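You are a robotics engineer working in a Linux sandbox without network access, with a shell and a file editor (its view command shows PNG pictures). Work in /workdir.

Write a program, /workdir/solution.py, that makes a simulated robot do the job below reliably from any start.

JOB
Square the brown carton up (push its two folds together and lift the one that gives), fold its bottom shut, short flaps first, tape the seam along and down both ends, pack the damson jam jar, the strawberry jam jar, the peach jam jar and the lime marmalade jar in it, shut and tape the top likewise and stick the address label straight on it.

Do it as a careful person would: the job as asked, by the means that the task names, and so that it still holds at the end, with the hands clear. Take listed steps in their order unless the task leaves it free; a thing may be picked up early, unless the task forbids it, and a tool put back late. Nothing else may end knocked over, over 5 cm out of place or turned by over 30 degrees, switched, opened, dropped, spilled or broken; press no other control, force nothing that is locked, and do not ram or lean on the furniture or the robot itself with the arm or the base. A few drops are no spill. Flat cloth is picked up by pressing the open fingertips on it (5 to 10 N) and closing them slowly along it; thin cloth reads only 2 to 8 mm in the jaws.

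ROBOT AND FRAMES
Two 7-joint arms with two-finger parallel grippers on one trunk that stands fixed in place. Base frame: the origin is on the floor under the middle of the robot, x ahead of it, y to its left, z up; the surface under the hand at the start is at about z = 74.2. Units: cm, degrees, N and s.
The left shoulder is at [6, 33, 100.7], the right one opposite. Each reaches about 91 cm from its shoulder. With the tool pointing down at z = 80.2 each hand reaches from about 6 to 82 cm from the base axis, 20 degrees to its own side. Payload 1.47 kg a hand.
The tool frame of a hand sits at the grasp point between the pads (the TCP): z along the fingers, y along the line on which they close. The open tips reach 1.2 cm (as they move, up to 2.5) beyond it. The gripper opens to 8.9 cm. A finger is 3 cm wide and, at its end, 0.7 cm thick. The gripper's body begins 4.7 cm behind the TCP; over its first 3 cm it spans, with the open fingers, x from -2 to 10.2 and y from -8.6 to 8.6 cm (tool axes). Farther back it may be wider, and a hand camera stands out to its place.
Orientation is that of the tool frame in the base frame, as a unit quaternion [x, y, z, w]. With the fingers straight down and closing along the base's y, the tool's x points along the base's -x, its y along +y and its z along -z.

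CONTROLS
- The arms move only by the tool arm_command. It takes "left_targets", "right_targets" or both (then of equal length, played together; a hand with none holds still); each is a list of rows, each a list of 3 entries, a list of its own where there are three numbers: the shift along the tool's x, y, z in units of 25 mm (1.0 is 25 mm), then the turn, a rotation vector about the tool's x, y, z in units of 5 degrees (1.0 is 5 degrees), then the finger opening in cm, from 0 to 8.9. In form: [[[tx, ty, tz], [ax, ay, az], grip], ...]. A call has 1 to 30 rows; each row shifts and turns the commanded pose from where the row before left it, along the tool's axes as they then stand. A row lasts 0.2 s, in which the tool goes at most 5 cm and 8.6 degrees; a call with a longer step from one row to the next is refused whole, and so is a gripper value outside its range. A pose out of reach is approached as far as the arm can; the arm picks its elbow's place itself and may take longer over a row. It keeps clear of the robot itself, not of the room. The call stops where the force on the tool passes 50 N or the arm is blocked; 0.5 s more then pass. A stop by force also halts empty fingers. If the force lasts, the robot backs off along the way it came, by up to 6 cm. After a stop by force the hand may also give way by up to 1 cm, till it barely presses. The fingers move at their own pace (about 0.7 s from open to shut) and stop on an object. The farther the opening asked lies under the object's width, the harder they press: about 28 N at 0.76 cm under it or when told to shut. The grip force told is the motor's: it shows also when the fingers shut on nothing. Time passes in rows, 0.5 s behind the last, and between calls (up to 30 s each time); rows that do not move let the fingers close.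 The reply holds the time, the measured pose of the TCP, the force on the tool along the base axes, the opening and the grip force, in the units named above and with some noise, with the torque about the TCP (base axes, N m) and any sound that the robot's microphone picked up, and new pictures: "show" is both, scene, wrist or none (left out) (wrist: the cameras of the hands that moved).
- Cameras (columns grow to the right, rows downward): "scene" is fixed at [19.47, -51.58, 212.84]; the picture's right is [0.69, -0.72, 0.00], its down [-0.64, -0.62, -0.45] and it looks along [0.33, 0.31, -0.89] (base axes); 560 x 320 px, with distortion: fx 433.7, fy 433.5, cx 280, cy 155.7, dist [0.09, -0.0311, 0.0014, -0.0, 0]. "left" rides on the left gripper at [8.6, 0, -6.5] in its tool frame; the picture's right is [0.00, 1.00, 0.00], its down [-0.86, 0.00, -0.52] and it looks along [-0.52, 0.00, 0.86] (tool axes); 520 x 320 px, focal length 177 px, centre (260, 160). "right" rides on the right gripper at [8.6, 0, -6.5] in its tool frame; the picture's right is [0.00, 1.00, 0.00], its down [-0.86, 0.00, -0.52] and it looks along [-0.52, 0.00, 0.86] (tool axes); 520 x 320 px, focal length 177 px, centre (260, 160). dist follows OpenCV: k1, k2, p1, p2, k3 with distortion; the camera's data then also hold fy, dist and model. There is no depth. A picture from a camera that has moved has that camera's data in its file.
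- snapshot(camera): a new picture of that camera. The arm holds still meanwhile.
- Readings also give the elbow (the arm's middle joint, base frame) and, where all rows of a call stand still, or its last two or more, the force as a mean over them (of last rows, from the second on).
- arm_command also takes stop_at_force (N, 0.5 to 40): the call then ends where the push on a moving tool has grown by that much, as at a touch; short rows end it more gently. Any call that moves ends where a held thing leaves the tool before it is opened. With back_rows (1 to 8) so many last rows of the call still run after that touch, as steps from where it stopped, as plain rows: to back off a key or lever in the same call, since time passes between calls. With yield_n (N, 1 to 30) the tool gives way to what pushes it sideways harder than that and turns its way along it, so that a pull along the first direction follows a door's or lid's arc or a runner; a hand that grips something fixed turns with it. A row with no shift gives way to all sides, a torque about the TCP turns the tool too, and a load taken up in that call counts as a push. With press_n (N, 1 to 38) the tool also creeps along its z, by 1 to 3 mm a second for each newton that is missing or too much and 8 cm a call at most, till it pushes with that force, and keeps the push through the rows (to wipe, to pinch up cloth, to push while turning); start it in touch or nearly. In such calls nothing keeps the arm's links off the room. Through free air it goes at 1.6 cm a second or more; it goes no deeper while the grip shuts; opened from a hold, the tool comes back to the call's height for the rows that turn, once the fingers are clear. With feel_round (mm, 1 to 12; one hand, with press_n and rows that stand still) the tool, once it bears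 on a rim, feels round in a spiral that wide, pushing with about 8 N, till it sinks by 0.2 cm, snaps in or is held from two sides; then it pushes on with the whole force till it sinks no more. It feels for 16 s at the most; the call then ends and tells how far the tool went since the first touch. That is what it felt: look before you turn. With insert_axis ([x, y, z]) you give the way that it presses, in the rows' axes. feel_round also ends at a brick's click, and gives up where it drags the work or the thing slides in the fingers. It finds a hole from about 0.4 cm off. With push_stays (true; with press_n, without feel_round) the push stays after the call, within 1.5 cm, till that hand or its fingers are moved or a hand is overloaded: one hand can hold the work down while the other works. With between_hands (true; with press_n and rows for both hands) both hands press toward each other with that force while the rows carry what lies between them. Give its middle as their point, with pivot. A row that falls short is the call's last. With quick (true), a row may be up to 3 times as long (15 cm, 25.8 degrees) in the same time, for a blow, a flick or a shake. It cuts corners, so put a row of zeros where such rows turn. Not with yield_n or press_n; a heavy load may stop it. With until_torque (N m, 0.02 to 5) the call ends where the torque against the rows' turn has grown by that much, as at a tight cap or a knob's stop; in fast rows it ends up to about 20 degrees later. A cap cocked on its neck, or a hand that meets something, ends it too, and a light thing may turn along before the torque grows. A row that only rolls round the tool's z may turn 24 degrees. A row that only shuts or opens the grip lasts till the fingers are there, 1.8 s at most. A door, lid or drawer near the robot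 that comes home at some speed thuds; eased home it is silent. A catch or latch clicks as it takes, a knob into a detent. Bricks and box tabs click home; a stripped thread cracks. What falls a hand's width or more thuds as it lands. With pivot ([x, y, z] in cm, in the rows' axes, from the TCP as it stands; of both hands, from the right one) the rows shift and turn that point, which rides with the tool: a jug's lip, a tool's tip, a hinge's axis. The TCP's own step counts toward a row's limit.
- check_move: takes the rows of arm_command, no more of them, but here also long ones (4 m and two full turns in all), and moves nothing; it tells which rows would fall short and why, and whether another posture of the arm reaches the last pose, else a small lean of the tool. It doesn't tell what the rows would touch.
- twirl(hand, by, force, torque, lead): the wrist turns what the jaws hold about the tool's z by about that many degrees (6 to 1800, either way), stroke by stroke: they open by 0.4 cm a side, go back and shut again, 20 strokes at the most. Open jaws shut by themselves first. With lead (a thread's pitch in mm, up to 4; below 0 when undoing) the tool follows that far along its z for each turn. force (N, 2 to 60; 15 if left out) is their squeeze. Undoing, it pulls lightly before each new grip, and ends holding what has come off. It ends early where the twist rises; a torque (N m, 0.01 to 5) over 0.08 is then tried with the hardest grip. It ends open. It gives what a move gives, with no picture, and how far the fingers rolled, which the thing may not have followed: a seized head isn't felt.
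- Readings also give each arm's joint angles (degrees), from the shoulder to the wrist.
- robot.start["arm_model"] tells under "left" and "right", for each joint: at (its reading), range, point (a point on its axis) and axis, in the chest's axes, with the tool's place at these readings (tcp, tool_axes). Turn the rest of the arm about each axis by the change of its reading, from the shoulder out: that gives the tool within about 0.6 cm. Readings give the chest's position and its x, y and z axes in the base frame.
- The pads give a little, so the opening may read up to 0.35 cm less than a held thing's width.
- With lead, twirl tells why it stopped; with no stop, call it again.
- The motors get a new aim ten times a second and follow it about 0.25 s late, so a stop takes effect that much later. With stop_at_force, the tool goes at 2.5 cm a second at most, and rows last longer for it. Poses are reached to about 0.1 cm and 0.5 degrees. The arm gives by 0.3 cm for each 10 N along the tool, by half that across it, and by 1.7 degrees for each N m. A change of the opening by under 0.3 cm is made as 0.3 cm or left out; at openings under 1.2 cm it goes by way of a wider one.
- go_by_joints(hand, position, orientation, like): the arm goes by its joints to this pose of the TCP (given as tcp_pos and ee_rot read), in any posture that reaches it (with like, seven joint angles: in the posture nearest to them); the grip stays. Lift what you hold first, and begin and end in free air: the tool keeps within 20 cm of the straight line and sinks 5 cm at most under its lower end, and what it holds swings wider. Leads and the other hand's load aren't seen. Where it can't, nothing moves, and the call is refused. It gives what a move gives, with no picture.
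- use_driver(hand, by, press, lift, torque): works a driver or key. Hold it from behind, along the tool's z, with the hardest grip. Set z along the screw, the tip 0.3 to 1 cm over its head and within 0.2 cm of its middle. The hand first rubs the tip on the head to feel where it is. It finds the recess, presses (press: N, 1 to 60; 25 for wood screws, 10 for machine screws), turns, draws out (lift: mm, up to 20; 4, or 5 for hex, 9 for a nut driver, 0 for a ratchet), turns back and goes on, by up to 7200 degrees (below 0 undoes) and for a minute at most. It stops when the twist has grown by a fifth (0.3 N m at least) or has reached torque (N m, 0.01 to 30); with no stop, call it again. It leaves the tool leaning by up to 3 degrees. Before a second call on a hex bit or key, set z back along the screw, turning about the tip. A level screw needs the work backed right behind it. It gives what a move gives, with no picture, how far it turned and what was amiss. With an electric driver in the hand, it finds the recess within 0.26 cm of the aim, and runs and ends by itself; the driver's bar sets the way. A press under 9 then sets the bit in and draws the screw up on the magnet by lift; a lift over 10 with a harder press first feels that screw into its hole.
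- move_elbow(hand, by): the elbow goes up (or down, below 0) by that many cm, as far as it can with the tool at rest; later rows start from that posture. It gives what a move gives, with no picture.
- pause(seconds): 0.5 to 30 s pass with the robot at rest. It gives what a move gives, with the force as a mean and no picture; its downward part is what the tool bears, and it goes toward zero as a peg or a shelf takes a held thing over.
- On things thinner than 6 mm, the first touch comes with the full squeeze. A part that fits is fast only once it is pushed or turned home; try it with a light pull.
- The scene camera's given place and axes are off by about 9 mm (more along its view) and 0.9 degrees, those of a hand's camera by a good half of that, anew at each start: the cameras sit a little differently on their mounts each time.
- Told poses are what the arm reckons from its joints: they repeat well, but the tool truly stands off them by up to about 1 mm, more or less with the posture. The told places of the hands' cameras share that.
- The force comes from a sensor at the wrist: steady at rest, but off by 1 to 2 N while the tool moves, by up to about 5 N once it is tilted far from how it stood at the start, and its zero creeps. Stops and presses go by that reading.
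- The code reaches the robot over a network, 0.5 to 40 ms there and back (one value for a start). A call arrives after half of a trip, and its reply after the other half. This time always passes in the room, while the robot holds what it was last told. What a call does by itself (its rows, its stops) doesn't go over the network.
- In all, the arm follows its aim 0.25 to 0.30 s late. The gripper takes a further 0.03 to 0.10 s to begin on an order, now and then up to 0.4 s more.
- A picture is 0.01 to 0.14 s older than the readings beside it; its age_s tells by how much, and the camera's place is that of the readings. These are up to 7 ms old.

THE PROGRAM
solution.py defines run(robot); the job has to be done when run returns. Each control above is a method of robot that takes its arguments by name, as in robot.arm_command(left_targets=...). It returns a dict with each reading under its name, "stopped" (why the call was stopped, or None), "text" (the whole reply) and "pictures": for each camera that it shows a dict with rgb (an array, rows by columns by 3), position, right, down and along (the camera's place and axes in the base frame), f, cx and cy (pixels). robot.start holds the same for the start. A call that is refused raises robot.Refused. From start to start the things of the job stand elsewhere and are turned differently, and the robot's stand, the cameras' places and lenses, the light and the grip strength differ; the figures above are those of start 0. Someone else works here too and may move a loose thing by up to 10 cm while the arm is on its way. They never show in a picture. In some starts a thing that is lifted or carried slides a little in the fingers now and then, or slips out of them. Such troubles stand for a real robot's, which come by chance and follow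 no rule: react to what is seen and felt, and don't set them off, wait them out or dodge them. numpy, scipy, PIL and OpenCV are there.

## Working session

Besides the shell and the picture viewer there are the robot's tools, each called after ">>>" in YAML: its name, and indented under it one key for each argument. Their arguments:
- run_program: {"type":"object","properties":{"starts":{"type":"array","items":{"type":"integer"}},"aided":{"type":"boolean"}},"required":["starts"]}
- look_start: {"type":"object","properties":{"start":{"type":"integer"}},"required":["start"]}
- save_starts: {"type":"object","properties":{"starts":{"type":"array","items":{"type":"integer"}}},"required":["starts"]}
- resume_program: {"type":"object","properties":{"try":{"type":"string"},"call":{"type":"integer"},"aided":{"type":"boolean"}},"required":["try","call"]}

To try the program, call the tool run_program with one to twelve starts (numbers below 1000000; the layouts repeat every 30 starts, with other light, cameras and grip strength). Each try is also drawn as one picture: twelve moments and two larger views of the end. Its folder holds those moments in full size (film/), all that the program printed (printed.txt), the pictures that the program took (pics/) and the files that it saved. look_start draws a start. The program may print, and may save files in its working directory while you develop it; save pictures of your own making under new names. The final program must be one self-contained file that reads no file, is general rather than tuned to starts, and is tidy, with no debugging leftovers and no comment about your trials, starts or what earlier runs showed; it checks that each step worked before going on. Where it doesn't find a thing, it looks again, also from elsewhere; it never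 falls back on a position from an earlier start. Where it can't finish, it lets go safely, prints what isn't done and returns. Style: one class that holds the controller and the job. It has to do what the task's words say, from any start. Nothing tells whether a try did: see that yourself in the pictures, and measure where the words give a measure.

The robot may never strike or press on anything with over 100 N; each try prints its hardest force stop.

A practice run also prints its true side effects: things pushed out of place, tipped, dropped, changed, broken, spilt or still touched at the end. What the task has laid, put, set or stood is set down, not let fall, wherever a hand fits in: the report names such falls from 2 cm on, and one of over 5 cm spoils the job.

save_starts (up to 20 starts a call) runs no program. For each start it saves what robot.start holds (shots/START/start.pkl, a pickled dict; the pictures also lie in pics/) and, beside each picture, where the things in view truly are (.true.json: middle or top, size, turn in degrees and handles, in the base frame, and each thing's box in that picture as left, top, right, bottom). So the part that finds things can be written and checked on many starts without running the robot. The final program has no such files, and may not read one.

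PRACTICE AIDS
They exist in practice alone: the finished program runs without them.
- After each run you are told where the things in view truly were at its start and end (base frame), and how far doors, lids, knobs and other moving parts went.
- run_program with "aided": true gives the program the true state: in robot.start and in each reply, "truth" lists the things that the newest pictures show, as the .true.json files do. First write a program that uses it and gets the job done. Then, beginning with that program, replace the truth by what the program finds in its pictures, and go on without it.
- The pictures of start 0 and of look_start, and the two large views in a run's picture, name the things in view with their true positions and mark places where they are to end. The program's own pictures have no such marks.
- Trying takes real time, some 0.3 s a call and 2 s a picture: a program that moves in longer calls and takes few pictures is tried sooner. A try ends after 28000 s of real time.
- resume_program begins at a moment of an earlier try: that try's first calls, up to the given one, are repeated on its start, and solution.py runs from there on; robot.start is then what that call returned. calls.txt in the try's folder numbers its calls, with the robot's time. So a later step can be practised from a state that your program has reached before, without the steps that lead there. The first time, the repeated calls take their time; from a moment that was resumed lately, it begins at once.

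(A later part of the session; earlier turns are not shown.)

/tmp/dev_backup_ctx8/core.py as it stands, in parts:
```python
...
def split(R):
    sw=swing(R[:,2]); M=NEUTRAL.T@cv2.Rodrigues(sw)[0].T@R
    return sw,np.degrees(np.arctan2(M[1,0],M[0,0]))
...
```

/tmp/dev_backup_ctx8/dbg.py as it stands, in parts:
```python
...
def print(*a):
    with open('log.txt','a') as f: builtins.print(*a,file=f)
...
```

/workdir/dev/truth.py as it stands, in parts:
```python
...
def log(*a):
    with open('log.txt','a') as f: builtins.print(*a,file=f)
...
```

```bash
cd /workdir && sed -n 42,125p runs/119_start1017/log.txt | cut -c1-230
```

```text
73 pinched L[-50.1,-19.2,23.7] F[-0.2,-0.3,-0.1] w0.0 [-8,-29,1,119,0,90,-6] R[0.1,-7.1,7.5] F[0.1,-0.2,-0.2] w0.4 [-1,3,25,114,-1,61,113]
78 carton fit on flaps [ 60.51 -16.18 -35.92  -9.52   0.38   0.28   0.22] 0.94
      true [60.4,-16.1,85.8] -36.8 wall 85.0
79 short ready L[-13.4,-0.1,8.9] F[0.3,0.7,0.3] w0.0 [3,5,37,128,-40,8,42] R[13.4,0.9,8.8] F[0.0,-0.2,-0.6] w0.0 [-6,36,19,69,-5,70,45]
80 short over L[-5.8,0.1,4.5] F[2.9,1.3,4.1] w0.0 [16,24,25,110,-59,12,55] R[5.4,0.9,3.6] F[-2.1,-0.8,6.0] w0.0 [-5,25,20,95,-3,54,50]
83 short released L[-16.4,8.1,17.0] F[0.4,0.6,-0.3] w0.0 [-5,-12,40,131,20,19,-15] R[6.5,0.7,17.7] F[0.0,-0.4,-0.9] w0.0 [-4,24,19,73,-2,77,50]
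91 carton fit on flaps [ 59.84 -15.87 -35.97   1.23  71.36   1.5    2.47] 0.91
91 carton fit on flaps [ 59.84 -15.87 -35.97   1.23  71.36   1.5    2.47] 0.91
91 carton fit on flaps [ 60.35 -14.96 -30.4   -5.46  47.09  91.26  62.3 ] 0.75
      flaps front bottom flap=-0.2 left bottom flap=60.9 back bottom flap=0.0 right bottom flap=65.2 left top flap=0.0 front top flap=-0.3
      true [59.8,-15.8,85.8] -35.8 wall 91.1
95 shorts held L[-10.6,6.8,11.5] F[0.6,0.9,0.3] w4.0 [4,11,41,137,26,-29,-27] R[-0.0,-2.3,4.3] F[0.9,0.1,2.5] w7.6 [-7,18,26,103,-9,60,148]
97 pinched L[-7.0,7.1,9.5] F[0.6,1.2,0.1] w0.4 [8,21,39,128,31,-31,-37] R[-0.0,-2.3,4.3] F[0.4,-0.5,2.6] w7.6 [-7,18,26,103,-9,60,148]
98 far flap L[-7.1,3.0,7.5] F[0.3,2.5,0.7] w0.4 [48,40,16,110,60,-64,-93] R[-0.0,-2.4,4.3] F[0.1,-1.0,2.2] w7.6 [-7,18,26,103,-9,60,148]
100 near ready L[-7.1,2.9,7.6] F[0.8,0.9,1.1] w0.4 [48,40,16,109,60,-64,-93] R[-2.0,-10.6,9.3] F[0.2,-0.2,0.2] w0.0 [-14,-12,17,134,32,45,109]
101 near flap L[-7.1,3.5,7.5] F[1.5,5.9,0.0] w0.4 [48,40,16,109,61,-64,-93] R[-1.9,-2.5,6.8] F[-0.1,-4.9,3.0] w0.0 [-10,0,23,126,27,37,119]
102 near held L[-7.1,3.2,7.5] F[1.1,4.6,0.0] w0.4 [48,40,16,109,61,-64,-93] R[4.5,-2.1,5.8] F[-1.4,-3.6,7.2] w0.0 [-11,10,19,116,23,38,116]
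106 over L[-4.9,-0.1,10.7] F[0.8,1.1,1.0] w8.9 [30,29,29,91,112,-26,-112] R[4.6,-2.0,5.7] F[0.0,-0.7,5.9] w0.0 [-11,10,19,116,23,38,116]
107 hold L[-4.9,-0.2,6.3] F[2.2,0.0,5.9] w3.6 [43,25,13,106,84,-18,-76] R[4.5,-2.0,5.7] F[0.5,-0.1,5.0] w0.0 [-11,10,19,116,23,38,116]
114 shut L[-5.0,-0.3,5.9] F[2.4,1.3,17.8] w3.6 [37,26,20,111,67,-22,-60] R[4.5,-12.2,17.3] F[0.4,-0.5,-0.3] w0.0 [-18,-7,13,115,26,60,110]
116 carton fit on flaps [ 59.37 -15.49 -32.93  -0.03  90.    90.    90.  ] 0.92
120 gun fit [ 66.98 -48.47  11.55] 0.8
124 gun fit [ 67.26 -48.58  11.77] 0.82
126 at gun L[-4.4,-0.1,5.9] F[2.0,0.9,18.2] w3.6 [37,26,20,111,67,-22,-60] R[23.1,-27.3,-10.2] F[0.4,-0.7,0.2] w6.5 [-53,38,39,113,93,1,-132]
128 gun level L[-4.4,-0.1,5.9] F[1.5,1.1,18.1] w3.6 [37,26,20,111,68,-22,-60] R[20.8,-29.4,10.9] F[0.2,-0.2,-4.0] w2.2 [-20,12,0,100,3,58,-21]
129 gun in hand [42.17  0.57 -1.1 ] 0.96
131 elbow [-9.7  8.7  9.8 95.5 45.3 47.9 94. ] [23.36 16.58]
133 gun in hand [43.95  0.34 -0.85] 0.99
135 roll 13.1 -6.0 3 0 f=0.2,0.0 at [12.3,-6.0] aim [12.1,-5.9] F[0.4,-0.4,-4.2] LF[1.8,0.9,18.2]
136 roll 12.3 -6.0 3 0 f=2.2,0.0 at [11.8,-5.9] aim [11.3,-5.9] F[2.5,-0.7,-4.2] LF[1.6,1.0,18.3]
137 roll 11.8 -6.0 3 0 f=4.1,0.5 at [11.7,-5.8] aim [10.9,-5.9] F[4.3,-0.6,-3.7] LF[1.4,1.0,18.3]
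138 roll 11.7 -6.0 3 0 f=4.9,0.3 at [11.7,-5.8] aim [10.6,-5.9] F[5.1,-0.5,-3.9] LF[1.2,1.0,18.6]
139 roll 11.7 -4.5 3 0 f=4.2,-0.4 at [11.6,-4.4] aim [10.7,-4.4] F[4.4,-0.7,-4.6] LF[0.3,1.0,18.9]
140 roll 11.6 -3.0 3 0 f=5.2,-0.5 at [11.6,-2.9] aim [10.5,-2.9] F[5.4,-0.4,-4.7] LF[-0.9,1.1,19.3]
141 roll 11.6 -1.5 3 0 f=5.8,-0.2 at [11.6,-1.4] aim [10.4,-1.4] F[6.0,-0.9,-4.4] LF[-1.5,1.0,19.4]
142 roll 11.6 -0.2 3 0 f=2.3,1.3 at [11.5,-0.1] aim [11.1,-0.1] F[2.5,-0.3,-2.9] LF[0.4,1.1,18.6]
143 roll 11.5 0.3 6 18 f=1.2,1.0 at [11.2,0.3] aim [11.0,0.3] F[1.4,-0.7,-3.2] LF[0.5,1.1,18.5]
144 roll 11.3 0.8 9 36 f=0.2,-0.1 at [10.9,0.7] aim [10.9,0.7] F[0.4,-0.4,-4.3] LF[0.7,1.0,18.4]
145 roll 10.9 1.1 12 54 f=0.4,0.1 at [10.7,0.9] aim [10.6,1.0] F[0.6,-0.7,-4.1] LF[0.7,1.1,18.4]
146 roll 10.5 1.3 15 72 f=0.3,0.2 at [10.4,1.2] aim [10.3,1.2] F[0.5,-0.5,-4.0] LF[0.5,1.0,18.6]
147 roll 10.0 1.4 18 90 f=0.3,0.3 at [10.0,1.2] aim [10.0,1.2] F[0.5,-0.5,-3.9] LF[0.5,1.0,18.6]
148 roll 9.3 1.2 18 90 f=0.8,5.3 at [9.5,1.0] aim [9.2,0.8] F[1.0,-0.3,1.1] LF[0.9,1.0,18.3]
149 roll 9.3 1.0 18 90 f=0.2,8.7 at [9.5,1.0] aim [9.2,0.5] F[0.4,-0.6,4.5] LF[1.2,1.0,18.2]
150 roll 8.0 1.0 18 90 f=1.2,8.1 at [8.3,1.0] aim [7.8,0.5] F[1.4,-0.5,3.9] LF[1.2,1.0,18.2]
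151 roll 6.3 1.0 18 90 f=1.3,8.5 at [6.7,1.0] aim [6.1,0.5] F[1.5,-0.5,4.3] LF[1.1,0.9,18.3]
152 roll 4.4 1.0 18 90 f=1.3,8.0 at [4.8,1.0] aim [4.2,0.5] F[1.5,-0.7,3.8] LF[1.1,1.1,18.3]
153 roll 2.5 1.0 18 90 f=1.4,9.6 at [2.9,1.0] aim [2.3,0.5] F[1.6,-0.5,5.4] LF[1.0,1.1,18.3]
153 half way L[-4.4,-0.1,5.9] F[1.0,1.1,18.3] w3.6 [37,26,20,111,68,-22,-61] R[0.1,0.5,24.0] F[1.6,-0.5,5.4] w2.2 [-7,-14,19,125,51,31,92] roller[2.9,-0.1,1.0]
162 anchored L[-0.1,5.8,5.5] F[-0.4,0.2,21.2] w0.0 [23,27,10,102,102,25,-49] R[-0.0,0.5,24.0] F[1.1,-0.2,5.2] w2.2 [-7,-14,19,125,51,31,92] roller[2.7,-0.1,1.0]
163 roll -0.0 1.0 24 90 f=0.5,7.6 at [0.2,1.0] aim [-0.2,0.6] F[0.7,-0.1,3.4] LF[0.5,0.1,20.9]
164 roll -2.0 1.0 29 90 f=0.2,7.6 at [-1.9,1.0] aim [-2.3,0.5] F[0.4,-0.3,3.4] LF[-0.3,0.3,21.2]
165 roll -4.0 1.0 35 90 f=0.5,9.0 at [-3.9,1.0] aim [-4.4,0.4] F[0.7,-0.9,4.8] LF[-0.4,0.4,21.1]
166 roll -6.0 1.0 40 90 f=0.3,8.7 at [-5.9,0.9] aim [-6.4,0.3] F[0.5,0.1,4.5] LF[2.1,-0.1,20.5]
167 roll -7.5 0.9 45 90 f=0.8,8.5 at [-7.3,0.9] aim [-7.9,0.2] F[1.0,-0.5,4.3] LF[1.7,0.1,20.8]
168 roll -8.8 0.9 48 90 f=0.8,8.6 at [-8.7,0.9] aim [-9.2,0.2] F[1.0,-0.2,4.4] LF[1.5,0.1,20.7]
169 roll -10.0 0.9 48 90 f=-1.0,7.2 at [-10.0,0.9] aim [-10.2,0.6] F[-0.8,-1.0,3.0] LF[2.7,-0.1,20.5]
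170 roll -10.0 1.1 48 90 f=-0.4,4.3 at [-10.0,0.9] aim [-10.2,0.8] F[-0.2,-0.8,0.1] LF[2.0,0.1,20.6]
171 roll -10.6 1.0 49 108 f=0.2,0.3 at [-10.6,0.6] aim [-10.6,0.8] F[0.4,-0.7,-3.9] LF[1.6,0.2,20.8]
172 roll -11.1 0.8 50 126 f=0.2,0.2 at [-11.0,0.4] aim [-11.0,0.6] F[0.4,-0.6,-4.0] LF[1.4,0.3,20.9]
173 roll -11.5 0.4 51 144 f=0.4,0.3 at [-11.2,0.2] aim [-11.3,0.3] F[0.6,-0.7,-3.9] LF[1.4,0.3,21.0]
174 roll -11.7 -0.1 52 162 f=0.1,0.3 at [-11.4,-0.2] aim [-11.4,-0.1] F[0.3,-0.5,-3.9] LF[1.4,0.2,20.9]
175 roll -11.8 -0.7 54 180 f=-0.0,0.4 at [-11.5,-0.7] aim [-11.5,-0.5] F[0.2,-0.5,-3.8] LF[1.4,0.3,20.9]
176 roll -11.5 -0.9 54 180 f=-2.3,0.4 at [-11.0,-0.8] aim [-10.8,-0.6] F[-2.1,-0.6,-3.8] LF[1.9,0.3,20.8]
177 roll -11.0 -0.9 54 180 f=-5.9,0.9 at [-10.9,-1.1] aim [-10.4,-0.6] F[-5.7,-1.0,-3.3] LF[2.3,0.4,20.6]
178 roll -10.9 -2.4 54 180 f=-6.1,1.1 at [-10.9,-2.6] aim [-10.3,-2.1] F[-5.9,-0.8,-3.1] LF[1.9,0.3,20.7]
179 roll -10.9 -3.9 54 180 f=-6.0,0.5 at [-10.9,-4.1] aim [-10.3,-3.6] F[-5.8,-0.8,-3.7] LF[2.1,0.4,20.7] rip
180 roll -10.9 -5.4 54 180 f=-6.5,1.2 at [-10.9,-5.6] aim [-10.2,-5.1] F[-6.3,-0.5,-3.0] LF[2.4,0.4,20.7]
180 down near wall L[-0.1,5.9,5.5] F[2.4,0.4,20.7] w0.0 [23,27,10,103,102,25,-49] R[-23.2,0.8,12.8] F[-6.3,-0.5,-3.0] w2.2 [-5,-29,74,161,57,-26,113] roller[-10.9,0.2,-5.6]
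181 roll -10.9 -6.8 54 180 f=-5.1,0.7 at [-10.8,-7.1] aim [-10.4,-6.5] F[-4.9,-0.4,-3.5] LF[2.6,0.5,20.7]
182 roll -10.8 -6.8 48 180 f=-4.2,0.1 at [-10.8,-7.0] aim [-10.2,-6.5] F[-4.0,-0.7,-4.1] LF[2.3,0.5,20.5]
183 roll -10.8 -6.8 44 180 f=-6.8,0.1 at [-10.6,-6.9] aim [-10.2,-6.5] F[-6.6,-1.4,-4.1] LF[4.5,1.2,19.6]
184 roll -10.6 -6.8 41 180 f=-8.0,1.9 at [-10.3,-6.8] aim [-9.9,-6.6] F[-7.8,-2.2,-2.3] LF[3.7,1.9,18.6]
185 roll -10.3 -6.8 38 180 f=-9.2,3.2 at [-10.0,-6.8] aim [-9.6,-6.6] F[-9.0,-2.8,-1.0] LF[7.4,2.6,16.2]
186 roll -10.0 -6.8 35 180 f=-11.2,5.4 at [-9.9,-6.9] aim [-9.3,-6.6] F[-11.0,-3.8,1.2] LF[9.1,2.7,15.4]
186 tilted L[0.1,6.3,5.1] F[9.1,2.7,15.4] w0.0 [23,28,10,102,102,25,-50] R[-17.3,0.5,14.7] F[-11.0,-3.8,1.2] w2.2 [19,-25,28,157,48,-9,108] roller[-9.9,-0.4,-6.9]
187 off wall L[-0.0,6.2,5.1] F[3.6,2.4,17.1] w0.0 [23,28,10,102,102,25,-49] R[-24.1,0.6,13.5] F[0.2,-0.5,-4.0] w2.2 [3,-35,62,160,60,-12,114] roller[-14.4,-0.1,-6.9]
188 cut L[-0.0,6.2,5.1] F[2.8,2.3,17.3] w0.0 [23,28,10,102,102,25,-49] R[-21.1,0.6,32.6] F[-0.1,-0.3,-3.7] w2.2 [-5,-54,39,140,43,28,114] roller[-11.6,0.1,12.1] snap
196 gun down L[-45.8,31.6,23.8] F[0.2,0.2,-0.4] w0.0 [-8,-29,2,118,1,90,-6] R[23.4,-27.2,-10.4] F[-0.0,-0.5,-3.0] w2.2 [-62,45,51,113,87,-5,-133]
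202 gun fit [ 67.26 -48.73  11.96] 0.8
204 carton fit on flaps [ 60.67 -17.   -14.86   0.55  90.    90.    90.  ] 0.9
      true [60.6,-16.7,85.8] -15.4 wall 92.1
204 tape [0.09 0.24 0.45 0.14 0.48 0.55 0.4 ] 0.01
204 TROUBLE the tape does not lie along the seam and down both ends L[-35.4,45.3,23.8] F[0.2,-0.0,-0.4] w0.0 [-8,-29,2,118,1,90,-6] R[-9.6,-1.0,24.6] F[0.1,-0.6,-0.2] w8.9 [2,-15,20,114,-2,61,23]
215 carton fit on flaps [ 60.76 -16.8  -15.74   0.42  90.    71.85  53.34] 0.89
```

```bash
cd /workdir && sed -n 58,118p runs/119_start1016/log.txt | cut -c1-200
```

```text
104 over L[-5.0,-0.0,10.8] F[-0.3,0.4,-0.2] w8.9 [27,32,34,86,114,-26,-120] R[4.6,-2.0,5.6] F[0.2,0.4,5.3] w0.0 [-12,9,18,117,24,37,117]
105 hold L[-4.9,-0.2,6.4] F[0.5,-0.3,6.0] w3.6 [45,28,10,98,104,-14,-99] R[4.6,-2.0,5.5] F[0.1,0.8,4.1] w0.0 [-12,9,18,117,24,37,117]
111 shut L[-5.0,-0.2,6.0] F[0.8,-0.1,16.6] w3.6 [60,28,-8,99,111,-7,-99] R[4.6,-12.1,17.3] F[-0.2,0.4,-0.2] w0.0 [-19,-8,12,117,26,59,111]
113 carton fit on flaps [ 60.05 -17.76 -38.76  -0.41  90.    90.    90.  ] 0.97
117 gun fit [ 67.78 -48.14   4.62] 0.85
121 gun fit [ 67.91 -48.1    4.96] 0.82
123 at gun L[-4.7,-0.2,6.0] F[-0.3,0.5,16.8] w3.6 [60,28,-8,99,111,-7,-99] R[23.6,-22.6,-10.1] F[-0.1,0.3,-0.1] w6.5 [-68,53,61,122,52,-23,-98]
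125 gun level L[-4.7,-0.2,6.0] F[2.2,-0.0,16.1] w3.6 [61,28,-9,99,111,-7,-99] R[21.4,-24.6,10.9] F[-0.2,0.2,-4.5] w2.2 [-17,12,-1,100,4,58,-20]
126 gun in hand [47.33  0.06  0.16] 0.97
128 elbow [ -7.6   9.2   7.2  94.6  36.4  45.4 104.6] [27.66 20.81 14.01]
130 gun in hand [46.27  0.23 -0.29] 0.99
132 roll 13.0 -6.0 3 0 f=-0.0,0.3 at [12.2,-5.8] aim [12.0,-5.9] F[-0.4,0.5,-4.2] LF[1.2,-0.3,16.2]
133 roll 12.2 -6.0 3 0 f=2.7,-0.1 at [11.8,-5.8] aim [11.2,-5.9] F[2.3,0.5,-4.6] LF[1.1,0.0,16.4]
134 roll 11.8 -6.0 3 0 f=3.6,0.4 at [11.6,-5.8] aim [10.8,-5.9] F[3.2,0.1,-4.1] LF[0.8,-0.1,16.4]
135 roll 11.6 -6.0 3 0 f=4.5,0.0 at [11.5,-5.8] aim [10.7,-5.9] F[4.1,0.1,-4.5] LF[-0.6,-0.0,17.0]
136 roll 11.5 -6.0 3 0 f=5.3,0.0 at [11.5,-5.8] aim [10.4,-5.9] F[4.9,0.5,-4.5] LF[-0.6,-0.1,17.1]
137 roll 11.5 -4.5 3 0 f=4.7,-0.2 at [11.5,-4.3] aim [10.6,-4.4] F[4.2,0.5,-4.7] LF[-0.9,0.0,17.2] rip
138 roll 11.5 -3.0 3 0 f=5.1,-0.4 at [11.5,-2.8] aim [10.5,-2.9] F[4.7,0.6,-4.9] LF[-1.8,-0.3,17.6] rip
139 roll 11.5 -1.5 3 0 f=6.0,0.2 at [11.4,-1.3] aim [10.3,-1.4] F[5.5,0.5,-4.3] LF[-2.2,-0.1,17.6] rip
140 roll 11.4 -0.2 3 0 f=3.2,0.8 at [11.4,0.0] aim [10.9,-0.1] F[2.8,0.6,-3.7] LF[-0.8,0.2,17.0]
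141 roll 11.3 0.3 6 18 f=2.4,1.8 at [11.3,0.4] aim [10.9,0.3] F[2.0,0.8,-2.7] LF[-0.6,-0.0,16.8]
142 roll 11.1 0.8 9 36 f=1.2,1.6 at [10.9,0.8] aim [10.7,0.7] F[0.8,1.0,-2.9] LF[-0.6,-0.1,16.9]
143 roll 10.8 1.1 12 54 f=1.4,1.9 at [10.5,1.1] aim [10.5,1.0] F[1.0,1.0,-2.6] LF[-0.4,-0.0,16.8]
144 roll 10.3 1.3 15 72 f=0.9,1.8 at [10.2,1.3] aim [10.2,1.2] F[0.5,0.9,-2.7] LF[-0.5,-0.0,16.6]
145 roll 9.9 1.4 18 90 f=0.8,3.4 at [9.9,1.4] aim [9.8,1.2] F[0.3,0.5,-1.1] LF[-0.4,0.0,16.8]
146 roll 9.3 1.4 18 90 f=1.0,7.3 at [9.4,1.3] aim [9.2,0.9] F[0.5,0.3,2.8] LF[-0.2,-0.0,16.8] rip
147 roll 8.0 1.3 18 90 f=1.3,8.2 at [8.1,1.4] aim [7.8,0.8] F[0.9,0.5,3.7] LF[-0.1,-0.1,16.8] rip
148 roll 6.3 1.4 18 90 f=1.0,8.7 at [6.5,1.4] aim [6.1,0.8] F[0.6,1.0,4.2] LF[-0.2,0.1,16.7]
149 roll 4.4 1.4 18 90 f=0.9,8.5 at [4.6,1.3] aim [4.2,0.8] F[0.5,0.7,4.0] LF[-0.1,0.2,16.8] rip
150 roll 2.5 1.3 18 90 f=1.4,9.9 at [2.7,1.3] aim [2.3,0.8] F[1.0,0.9,5.4] LF[-0.2,0.1,16.5] rip
150 half way L[-4.8,-0.1,6.0] F[-0.2,0.1,16.5] w3.6 [60,28,-8,99,110,-7,-99] R[-0.1,1.1,24.1] F[1.0,0.9,5.4] w2.2 [-13,-14,25,125,44,29,102] roller[2.7,-0.0,1.3]
158 anchored L[-0.1,5.8,5.6] F[-0.4,-0.3,19.0] w0.0 [-8,76,86,65,126,-33,-129] R[-0.1,1.1,24.1] F[0.4,0.8,5.5] w2.2 [-13,-14,25,124,44,29,102] roller[2.6,0.0,1.4]
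159 roll -0.2 1.4 24 90 f=0.8,7.5 at [-0.2,1.3] aim [-0.4,0.9] F[0.4,1.5,3.0] LF[-0.7,-0.3,18.9] rip
160 roll -2.2 1.3 29 90 f=0.5,8.1 at [-2.2,1.3] aim [-2.5,0.8] F[0.1,0.8,3.6] LF[-0.7,-0.1,19.0] rip, rip
161 roll -4.2 1.3 35 90 f=0.9,8.2 at [-4.2,1.2] aim [-4.5,0.7] F[0.5,0.7,3.7] LF[-0.7,-0.1,18.9] rip
162 roll -6.2 1.2 40 90 f=0.1,8.9 at [-6.3,1.2] aim [-6.6,0.6] F[-0.3,0.7,4.4] LF[-0.6,-0.0,19.1] rip
163 roll -7.7 1.2 45 90 f=0.9,8.7 at [-7.7,1.1] aim [-8.1,0.5] F[0.5,0.9,4.2] LF[-0.8,0.2,19.1] rip
164 roll -9.0 1.1 48 90 f=1.0,9.6 at [-9.0,1.1] aim [-9.4,0.4] F[0.6,0.6,5.1] LF[-0.9,0.2,18.8] rip
165 roll -10.2 1.1 48 90 f=0.6,5.9 at [-10.1,1.1] aim [-10.4,0.8] F[0.1,0.6,1.4] LF[-1.0,0.2,19.2]
166 roll -10.7 1.0 49 108 f=-1.9,2.8 at [-11.0,0.6] aim [-10.7,0.8] F[-2.3,0.3,-1.7] LF[-0.9,0.2,19.0]
167 roll -11.1 0.8 50 126 f=-0.1,0.6 at [-11.1,0.6] aim [-11.0,0.7] F[-0.5,0.8,-3.9] LF[-0.8,0.2,19.3]
168 roll -11.4 0.5 51 144 f=-0.4,0.8 at [-11.3,0.3] aim [-11.3,0.4] F[-0.8,0.7,-3.7] LF[-0.8,0.1,19.0]
169 roll -11.7 0.0 52 162 f=-2.0,2.0 at [-11.5,0.0] aim [-11.4,0.1] F[-2.4,0.6,-2.5] LF[-0.7,-0.1,19.2]
170 roll -11.7 -0.4 54 180 f=-2.2,0.5 at [-11.6,-0.5] aim [-11.4,-0.3] F[-2.6,0.7,-4.0] LF[-0.6,-0.1,19.2]
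171 roll -11.6 -0.9 54 180 f=-5.5,1.2 at [-11.5,-0.8] aim [-10.9,-0.6] F[-5.9,0.9,-3.3] LF[-0.4,0.2,19.0] rip
172 roll -11.5 -2.4 54 180 f=-6.1,1.3 at [-11.4,-2.4] aim [-10.8,-2.1] F[-6.6,0.5,-3.2] LF[0.1,0.1,19.1] rip
173 roll -11.4 -3.9 54 180 f=-6.2,1.4 at [-11.4,-3.9] aim [-10.8,-3.6] F[-6.7,0.9,-3.1] LF[0.2,-0.1,19.0] rip
174 roll -11.4 -5.4 54 180 f=-5.7,1.0 at [-11.4,-5.4] aim [-10.8,-5.1] F[-6.1,0.9,-3.5] LF[0.3,-0.0,18.9]
174 down near wall L[-0.1,5.9,5.6] F[0.3,-0.0,18.9] w0.0 [-8,76,86,65,126,-33,-129] R[-23.6,1.2,12.9] F[-6.1,0.9,-3.5] w2.2 [-18,-49,82,157,49,-8,132] roller[-11.4,0.1,-5.4]
175 roll -11.4 -6.8 54 180 f=-5.2,1.1 at [-11.4,-6.8] aim [-10.9,-6.5] F[-5.7,1.0,-3.4] LF[0.4,0.0,19.0]
176 roll -11.4 -6.8 48 180 f=-4.7,0.4 at [-11.3,-6.9] aim [-10.8,-6.5] F[-5.2,0.8,-4.1] LF[0.5,0.2,19.1]
177 roll -11.3 -6.8 44 180 f=-7.1,2.7 at [-11.2,-6.7] aim [-10.7,-6.5] F[-7.5,0.4,-1.8] LF[3.2,-0.1,18.7]
178 roll -11.2 -6.8 41 180 f=-11.1,4.9 at [-11.4,-6.6] aim [-10.6,-6.6] F[-11.5,0.1,0.4] LF[4.6,0.5,18.8]
179 roll -11.4 -6.8 38 180 f=-12.3,6.1 at [-11.7,-6.4] aim [-10.8,-6.6] F[-12.7,0.2,1.6] LF[5.4,0.3,18.5]
180 roll -11.7 -6.8 35 180 f=-12.0,6.8 at [-12.0,-6.4] aim [-11.0,-6.6] F[-12.4,-0.1,2.3] LF[5.4,0.4,18.3]
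180 tilted L[-0.0,5.9,5.5] F[5.4,0.4,18.3] w0.0 [-8,76,85,65,125,-32,-129] R[-19.3,1.3,15.1] F[-12.4,-0.1,2.3] w2.2 [-5,-32,53,153,47,-1,121] roller[-12.0,0.2,-6.4]
181 off wall L[-0.0,5.9,5.5] F[4.2,0.5,18.9] w0.0 [-8,76,85,65,126,-33,-129] R[-24.2,1.1,13.5] F[-0.3,0.9,-4.0] w2.2 [-11,-44,71,156,49,-1,131] roller[-14.8,-0.1,-6.8]
182 cut L[-0.0,5.9,5.5] F[3.7,0.4,19.2] w0.0 [-8,76,85,65,126,-33,-129] R[-21.0,1.2,32.3] F[-0.4,1.1,-4.3] w2.2 [-13,-52,44,136,36,30,125] roller[-11.5,0.0,12.0] snap
190 gun down L[-50.8,28.2,23.7] F[-0.7,0.4,0.0] w0.0 [-7,-29,1,119,1,90,-6] R[23.8,-22.4,-10.2] F[-0.0,0.9,-0.4] w2.2 [-67,49,55,126,33,-21,-77]
196 gun fit [ 68.01 -48.08   4.17] 0.86
198 carton fit on flaps [ 59.8  -17.34 -38.1   -0.32  90.    90.    90.  ] 0.97
```

```bash
cd /workdir && python3 - <<'E'
import re,glob
def passes(f):
    out=[];cur=None
    for l in open(f):
        p=l.split()
        if len(p)>2 and p[1]=='gun' and p[2]=='in': g=l.strip()
        if len(p)>5 and p[1]=='roll':
            if cur is None: cur=[g,'']
            cur[1]+={'0':'R','90':'t','180':'L'}.get(p[5],'c') if 'rip' in l else '.'
            if 'snap' in l: cur[1]+='!'
        if len(p)>1 and p[1]=='cut' and cur: cur[1]+=' !' if 'snap' in l else ''; out.append(cur); cur=None
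    return out
for f in sorted(glob.glob('runs/119_*/log.txt')):
    print(f)
    for c in passes(f): print('  ',*c)
# all runs: passes without rip on the first wall
n=m=0
for f in sorted(glob.glob('runs/0[7-9]*/log.txt')+glob.glob('runs/1*/log.txt')):
    try: P=passes(f)
    except Exception as e: continue
    for c in P:
        n+=1
        if 'R' not in c[1]: m+=1; print(f,*c)
print(n,m)
E
ls runs/119_start1017/pics | tr '\n' ' '
```

```text
runs/119_start1010/log.txt
   132 gun in hand [47.91  0.09 -0.02] 0.99 ......R.R.c.....ttttttttt.......LLL....... !
runs/119_start1011/log.txt
   131 gun in hand [46.14 -0.11 -0.18] 0.97 ......RR...c....ttttttttt......LLL....... !
runs/119_start1012/log.txt
   132 gun in hand [46.13 -0.06  0.12] 0.97 ......R.R..c...tttttttttt....c..LL....... !
runs/119_start1013/log.txt
   137 gun in hand [44.05  0.06 -0.28] 0.99 .....RRR......ttttttttttt.......LLL....... !
runs/119_start1014/log.txt
   134 gun in hand [46.78  0.1   0.08] 0.99 ......RR.....t..ttttttttt.......LLL....... !
runs/119_start1015/log.txt
   136 gun in hand [47.45  0.33 -0.13] 0.97 ....RRR.....t..ttttttttt......L.LL......... !
runs/119_start1016/log.txt
   130 gun in hand [46.27  0.23 -0.29] 0.99 .....RRR......tt.tttttttt......LLL....... !
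runs/119_start1017/log.txt
   133 gun in hand [43.95  0.34 -0.85] 0.99 ...................................L....... !
   243 gun in hand [44.28  0.44 -0.88] 0.99 ...RRR......t.ttt.....!..................
   376 gun in hand [43.97  0.3  -0.89] 0.99 .........................................
   486 gun in hand [46.73  0.29 -0.59] 0.99 ..........................................
   596 gun in hand [43.43  0.37 -1.  ] 0.99 .....RR......t.......!....................
runs/119_start1017/log.txt 133 gun in hand [43.95  0.34 -0.85] 0.99 ...................................L....... !
runs/119_start1017/log.txt 376 gun in hand [43.97  0.3  -0.89] 0.99 .........................................
runs/119_start1017/log.txt 486 gun in hand [46.73  0.29 -0.59] 0.99 ..........................................
298 3
000_left.json 000_left.png 000_right.json 000_right.png 000_scene.json 000_scene.png 007_right.json 007_right.png 011_left.json 011_left.png 012_right.json 012_right.png 018_left.json 018_left.png 019_right.json 019_right.png 026_left.json 026_left.png 027_right.json 027_right.png 035_right.json 035_right.png 042_right.json 042_right.png 067_right.json 067_right.png 091_right.json 091_right.png 100_right.json 100_right.png 109_right.json 109_right.png 114_left.json 114_left.png 117_scene.json 117_scene.png 145_right.json 145_right.png 149_right.json 149_right.png 153_right.json 153_right.png 159_right.json 159_right.png 163_right.json 163_right.png 239_right.json 239_right.png 241_right.json 241_right.png 247_right.json 247_right.png 251_left.json 251_left.png 254_scene.json 254_scene.png 265_right.json 265_right.png 270_right.json 270_right.png 274_right.json 274_right.png 279_right.json 279_right.png 282_right.json 282_right.png 354_right.json 354_right.png 356_right.json 356_right.png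 362_right.json 362_right.png 365_left.json 365_left.png 368_scene.json 368_scene.png 370_right.json 370_right.png 394_right.json 394_right.png 404_right.json 404_right.png 408_right.json 408_right.png 412_right.json 412_right.png 418_right.json 418_right.png 422_right.json 422_right.png 491_right.json 491_right.png 493_right.json 493_right.png 499_right.json 499_right.png 502_left.json 502_left.png 505_scene.json 505_scene.png 507_right.json 507_right.png 518_right.json 518_right.png 522_right.json 522_right.png 526_right.json 526_right.png 531_right.json 531_right.png 536_right.json 536_right.png 606_right.json 606_right.png 608_right.json 608_right.png 614_right.json 614_right.png 617_left.json 617_left.png 620_scene.json 620_scene.png 622_right.json 622_right.png 631_right.json 631_right.png 635_right.json 635_right.png 639_right.json 639_right.png 644_right.json 644_right.png 648_right.json 648_right.png 718_right.json 718_right.png 720_right.json 720_right.png 
```

```bash
cd /workdir && grep -n "" runs/119_start1017/log.txt | sed -n '126,170p' | cut -d: -f2- | cut -c1-210; grep -n "def find_gun_in_hand" -A42 dev/p2_vision.py
```

```text
215 carton fit on flaps [ 60.98 -16.87 -15.68   0.52  90.    23.09  18.99] 0.81
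215 carton fit on flaps [ 60.76 -16.79 -15.73   0.37  90.    73.62  53.4 ] 0.89
      flaps front bottom flap=52.6 left bottom flap=88.5 back bottom flap=52.7 right bottom flap=88.5 left top flap=1.4 front top flap=0.5
      true [60.6,-16.7,85.8] -15.4 wall 92.1
216 tape [0.47 0.06 0.45] 0.0
219 over L[-4.9,-0.0,10.5] F[0.8,0.2,-0.3] w8.9 [105,44,-65,107,29,11,20] R[-9.0,-22.5,26.9] F[-0.1,-0.4,0.0] w8.9 [-6,-13,1,102,0,90,-4]
220 hold L[-4.9,-0.0,6.4] F[0.8,0.5,6.8] w3.4 [104,46,-61,110,31,5,21] R[-9.0,-22.5,26.9] F[-0.2,-0.5,0.0] w8.9 [-6,-13,1,102,0,90,-4]
225 shut L[-4.9,0.1,5.8] F[1.0,1.4,16.4] w3.4 [104,47,-60,110,31,3,21] R[-9.1,-22.5,26.9] F[-0.1,-0.5,0.1] w8.9 [-6,-13,1,102,0,90,-4]
227 carton fit on flaps [ 60.32 -16.73 -13.95   0.54  90.    90.    90.  ] 0.93
      true [60.6,-16.7,85.8] -15.4 wall 92.0
231 gun fit [ 67.36 -48.82  11.95] 0.8
235 gun fit [ 67.54 -49.02  11.78] 0.83
237 at gun L[-4.5,0.3,5.8] F[0.9,1.4,16.3] w3.4 [104,47,-60,110,31,3,21] R[12.2,-32.7,-10.2] F[-0.2,-0.8,0.1] w6.5 [-54,40,40,113,89,1,-129]
239 gun level L[-4.5,0.3,5.8] F[1.1,0.9,16.4] w3.4 [104,47,-60,110,31,3,21] R[9.4,-34.0,10.9] F[0.0,-0.6,-3.6] w2.2 [-20,13,0,98,3,58,-22] roller[24.9,-33.4,-3.6]
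240 gun in hand [42.91  0.62 -1.05] 0.97
241 elbow [-8.1 25.2  7.5 70.9 44.2 67.8 85.5] []
243 gun in hand [44.28  0.44 -0.88] 0.99
245 roll 12.9 -6.0 3 0 f=0.0,0.1 at [11.9,-6.0] aim [11.9,-5.9] F[0.1,-0.7,-4.1] LF[1.1,1.4,16.4]
246 roll 11.9 -6.0 3 0 f=3.9,-0.1 at [11.7,-5.9] aim [10.9,-5.9] F[4.0,-0.3,-4.3] LF[0.9,1.5,16.5]
247 roll 11.7 -6.0 3 0 f=4.8,-0.5 at [11.6,-5.9] aim [10.7,-5.9] F[4.8,-0.8,-4.7] LF[0.6,1.5,16.6]
248 roll 11.6 -4.5 3 0 f=5.0,-0.5 at [11.5,-4.5] aim [10.6,-4.4] F[5.0,-0.8,-4.7] LF[0.4,1.6,16.7] rip
249 roll 11.5 -3.0 3 0 f=5.6,-0.5 at [11.5,-3.0] aim [10.5,-2.9] F[5.6,-0.7,-4.7] LF[0.2,1.6,16.7] rip
250 roll 11.5 -1.5 3 0 f=5.3,-0.2 at [11.5,-1.4] aim [10.4,-1.4] F[5.4,-0.6,-4.4] LF[0.1,1.6,16.8] rip
251 roll 11.5 -0.2 3 0 f=2.4,1.8 at [11.3,-0.2] aim [11.0,-0.1] F[2.5,-0.4,-2.4] LF[0.3,1.4,16.7]
252 roll 11.4 0.3 6 18 f=1.0,0.7 at [11.0,0.2] aim [11.0,0.3] F[1.1,-0.6,-3.5] LF[0.4,1.2,16.5]
253 roll 11.2 0.8 9 36 f=0.6,0.6 at [10.8,0.6] aim [10.8,0.7] F[0.7,-0.6,-3.6] LF[0.5,1.4,16.5]
254 roll 10.9 1.1 12 54 f=0.2,-0.1 at [10.6,0.9] aim [10.6,1.0] F[0.2,-0.6,-4.3] LF[0.6,1.4,16.5]
255 roll 10.4 1.3 15 72 f=0.1,-0.1 at [10.3,1.1] aim [10.3,1.2] F[0.2,-0.8,-4.3] LF[0.5,1.3,16.5]
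256 roll 10.0 1.4 18 90 f=0.2,0.0 at [9.9,1.2] aim [9.9,1.2] F[0.2,-0.6,-4.2] LF[0.5,1.4,16.4]
257 roll 9.3 1.2 18 90 f=0.6,5.3 at [9.3,0.9] aim [9.2,0.7] F[0.6,-0.5,1.1] LF[0.8,1.2,16.3] rip
258 roll 9.3 0.9 18 90 f=-0.2,9.0 at [9.3,0.9] aim [9.2,0.5] F[-0.1,-0.7,4.8] LF[1.0,1.2,16.1]
259 roll 8.0 0.9 18 90 f=1.0,8.2 at [8.3,0.9] aim [7.9,0.5] F[1.1,-0.8,4.0] LF[0.8,1.2,16.2] rip
260 roll 6.3 0.9 18 90 f=1.0,8.3 at [6.6,0.9] aim [6.1,0.4] F[1.0,-0.9,4.1] LF[0.9,1.4,16.3] rip
261 roll 4.4 0.9 18 90 f=1.2,8.6 at [4.7,0.9] aim [4.2,0.4] F[1.3,-0.6,4.4] LF[0.9,1.3,16.3] rip
262 roll 2.5 0.9 18 90 f=1.1,8.7 at [2.8,0.9] aim [2.3,0.4] F[1.2,-0.5,4.5] LF[1.0,1.4,16.3]
262 half way L[-4.5,0.3,5.8] F[1.0,1.4,16.3] w3.4 [104,47,-60,110,31,3,21] R[-0.0,0.6,24.0] F[1.2,-0.5,4.5] w2.2 [-5,-6,9,114,52,51,72] roller[2.8,-0.1,0.9]
272 anchored L[-0.0,6.1,5.4] F[1.4,1.8,21.2] w0.0 [12,34,26,118,-6,-30,62] R[-0.1,0.7,24.0] F[0.7,0.5,4.7] w2.2 [-5,-6,9,114,53,51,72] roller[2.7,0.1,0.9]
273 roll -0.1 0.9 24 90 f=0.8,7.9 at [0.1,0.9] aim [-0.3,0.5] F[0.8,-0.5,3.7] LF[0.9,2.4,21.1]
274 roll -2.1 0.9 29 90 f=0.7,7.4 at [-1.9,0.9] aim [-2.4,0.4] F[0.8,-0.1,3.2] LF[0.9,2.4,21.3]
275 roll -4.1 0.9 35 90 f=0.9,8.1 at [-4.0,0.9] aim [-4.4,0.3] F[1.0,0.0,3.9] LF[0.8,2.6,21.3]
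276 roll -6.1 0.9 40 90 f=0.9,7.8 at [-5.9,0.9] aim [-6.5,0.2] F[1.0,-0.7,3.6] LF[0.8,2.5,21.2] snap
277 roll -7.6 0.9 45 90 f=0.5,8.2 at [-7.5,0.9] aim [-8.0,0.1] F[0.5,-0.5,4.0] LF[0.7,2.5,21.2]
278 roll -8.9 0.9 48 90 f=0.2,8.4 at [-8.9,0.9] aim [-9.3,0.1] F[0.3,-0.8,4.2] LF[0.8,2.6,21.2]
279 roll -10.1 0.9 48 90 f=-0.6,2.2 at [-10.3,0.4] aim [-10.3,0.6] F[-0.5,-0.8,-2.0] LF[0.6,2.7,21.5]
280 roll -10.6 0.8 49 108 f=0.2,0.2 at [-10.7,0.4] aim [-10.6,0.6] F[0.3,-0.4,-4.0] LF[0.6,2.6,21.3]
205:    def find_gun_in_hand(self):
206-        """Look how the gun hangs between the fingers, and so where its roller is. Tells whether it is well held."""
207-        view, (position, axes) = self.view('right'), self.pose('right')
208-
209-        def in_hand(sag, along, deeper):
210-            turn = turned(Y, -sag) @ DOWN
211-            return turn @ ([along, 0, deeper] - GUN_GRIP), turn
212-
213-        def outline(values):
214-            return [drawn(view, placed(placed(gun_shape()[:1], *in_hand(*values)), position, axes))]
215-
216-        handle = drawn(view, placed(placed(gun_shape()[1:], *in_hand(GUN_SAG, 0, 0)), position, axes))
217-        counts = view['clear'] & ~grown(handle > 0, 8)
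218-        hue = (view['hsv'][..., 0] + 180) % 360 - 180
219-        usual = np.clip(np.median(hue[outline([GUN_SAG + 3, 0, 0])[0] > 0]), 0, 18)
220-        core = coloured(view, 'red') | ((abs(hue - usual) < 9) & (view['hsv'][..., 1] > 0.45))
221-        values, agreement = fit([(core, counts)], outline, [GUN_SAG, 0, 0], [10, 2, 0.3])
222-        self.mark('gun in hand', values, agreement)
223-        place, turn = in_hand(*values)
224-        self.gun_axes, self.roller = turn @ DOWN, place + turn @ GUN_ROLLER
225-        return agreement > 0.8 and abs(values[0] - GUN_SAG) < 10 and abs(values[1]) < 2.5
226-
227-    def may_be_jar(self, view, place):
228-        """Whether a place is on the table, and neither at the tape gun nor at or behind the carton."""
229-        sight = abs((np.linspace(place, view['place'], 40) - self.middle) @ np.column_stack([self.u, self.v, Z]))
230-        at_carton = (all(sight[0, :2] < [HALF_LENGTH + 2, HALF_WIDTH + 2])
231-                     or (sight < [HALF_LENGTH, HALF_WIDTH, LONG_HINGE + FLAP]).all(1).any())
232-        return self.on_table(place) and not at_carton and not (self.gun and np.linalg.norm(place - self.gun[0]) < 16)
233-
234-    def label_shape(self):
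235-        return [block(self.label[0], LABEL_HALF_SIZE + 0.2, turned(Z, self.label[1]))] if self.label else []
236-
237-    def fit_jar(self, view, name):
238-        """The middle of a jar that stands upright on the table, in full view but for the label's overhang; or None."""
239-        def outline(values):
240-            """The lid has the jar's colour, and the glass under it may have."""
241-            lid = drum(np.r_[values, TABLE_TOP + JAR_HEIGHT - 0.5], LID_RADIUS, 0.5)
242-            jar = drum(np.r_[values, TABLE_TOP + JAR_HEIGHT / 2], LID_RADIUS, JAR_HEIGHT / 2)
243-            return [np.maximum(drawn(view, [lid]), drawn(view, [jar]) * (0.3 + 0.5 * seen))]
244-
245-        seen, found = coloured(view, name) & (view['hsv'][..., 2] > 0.25), []
246-        counts, hidden = view['clear'] & (drawn(view, self.label_shape()) == 0), ~np.pad(view['clear'][1:-1, 1:-1], 1)
247-        for patch in patches(seen & counts, 60)[:6]:
```

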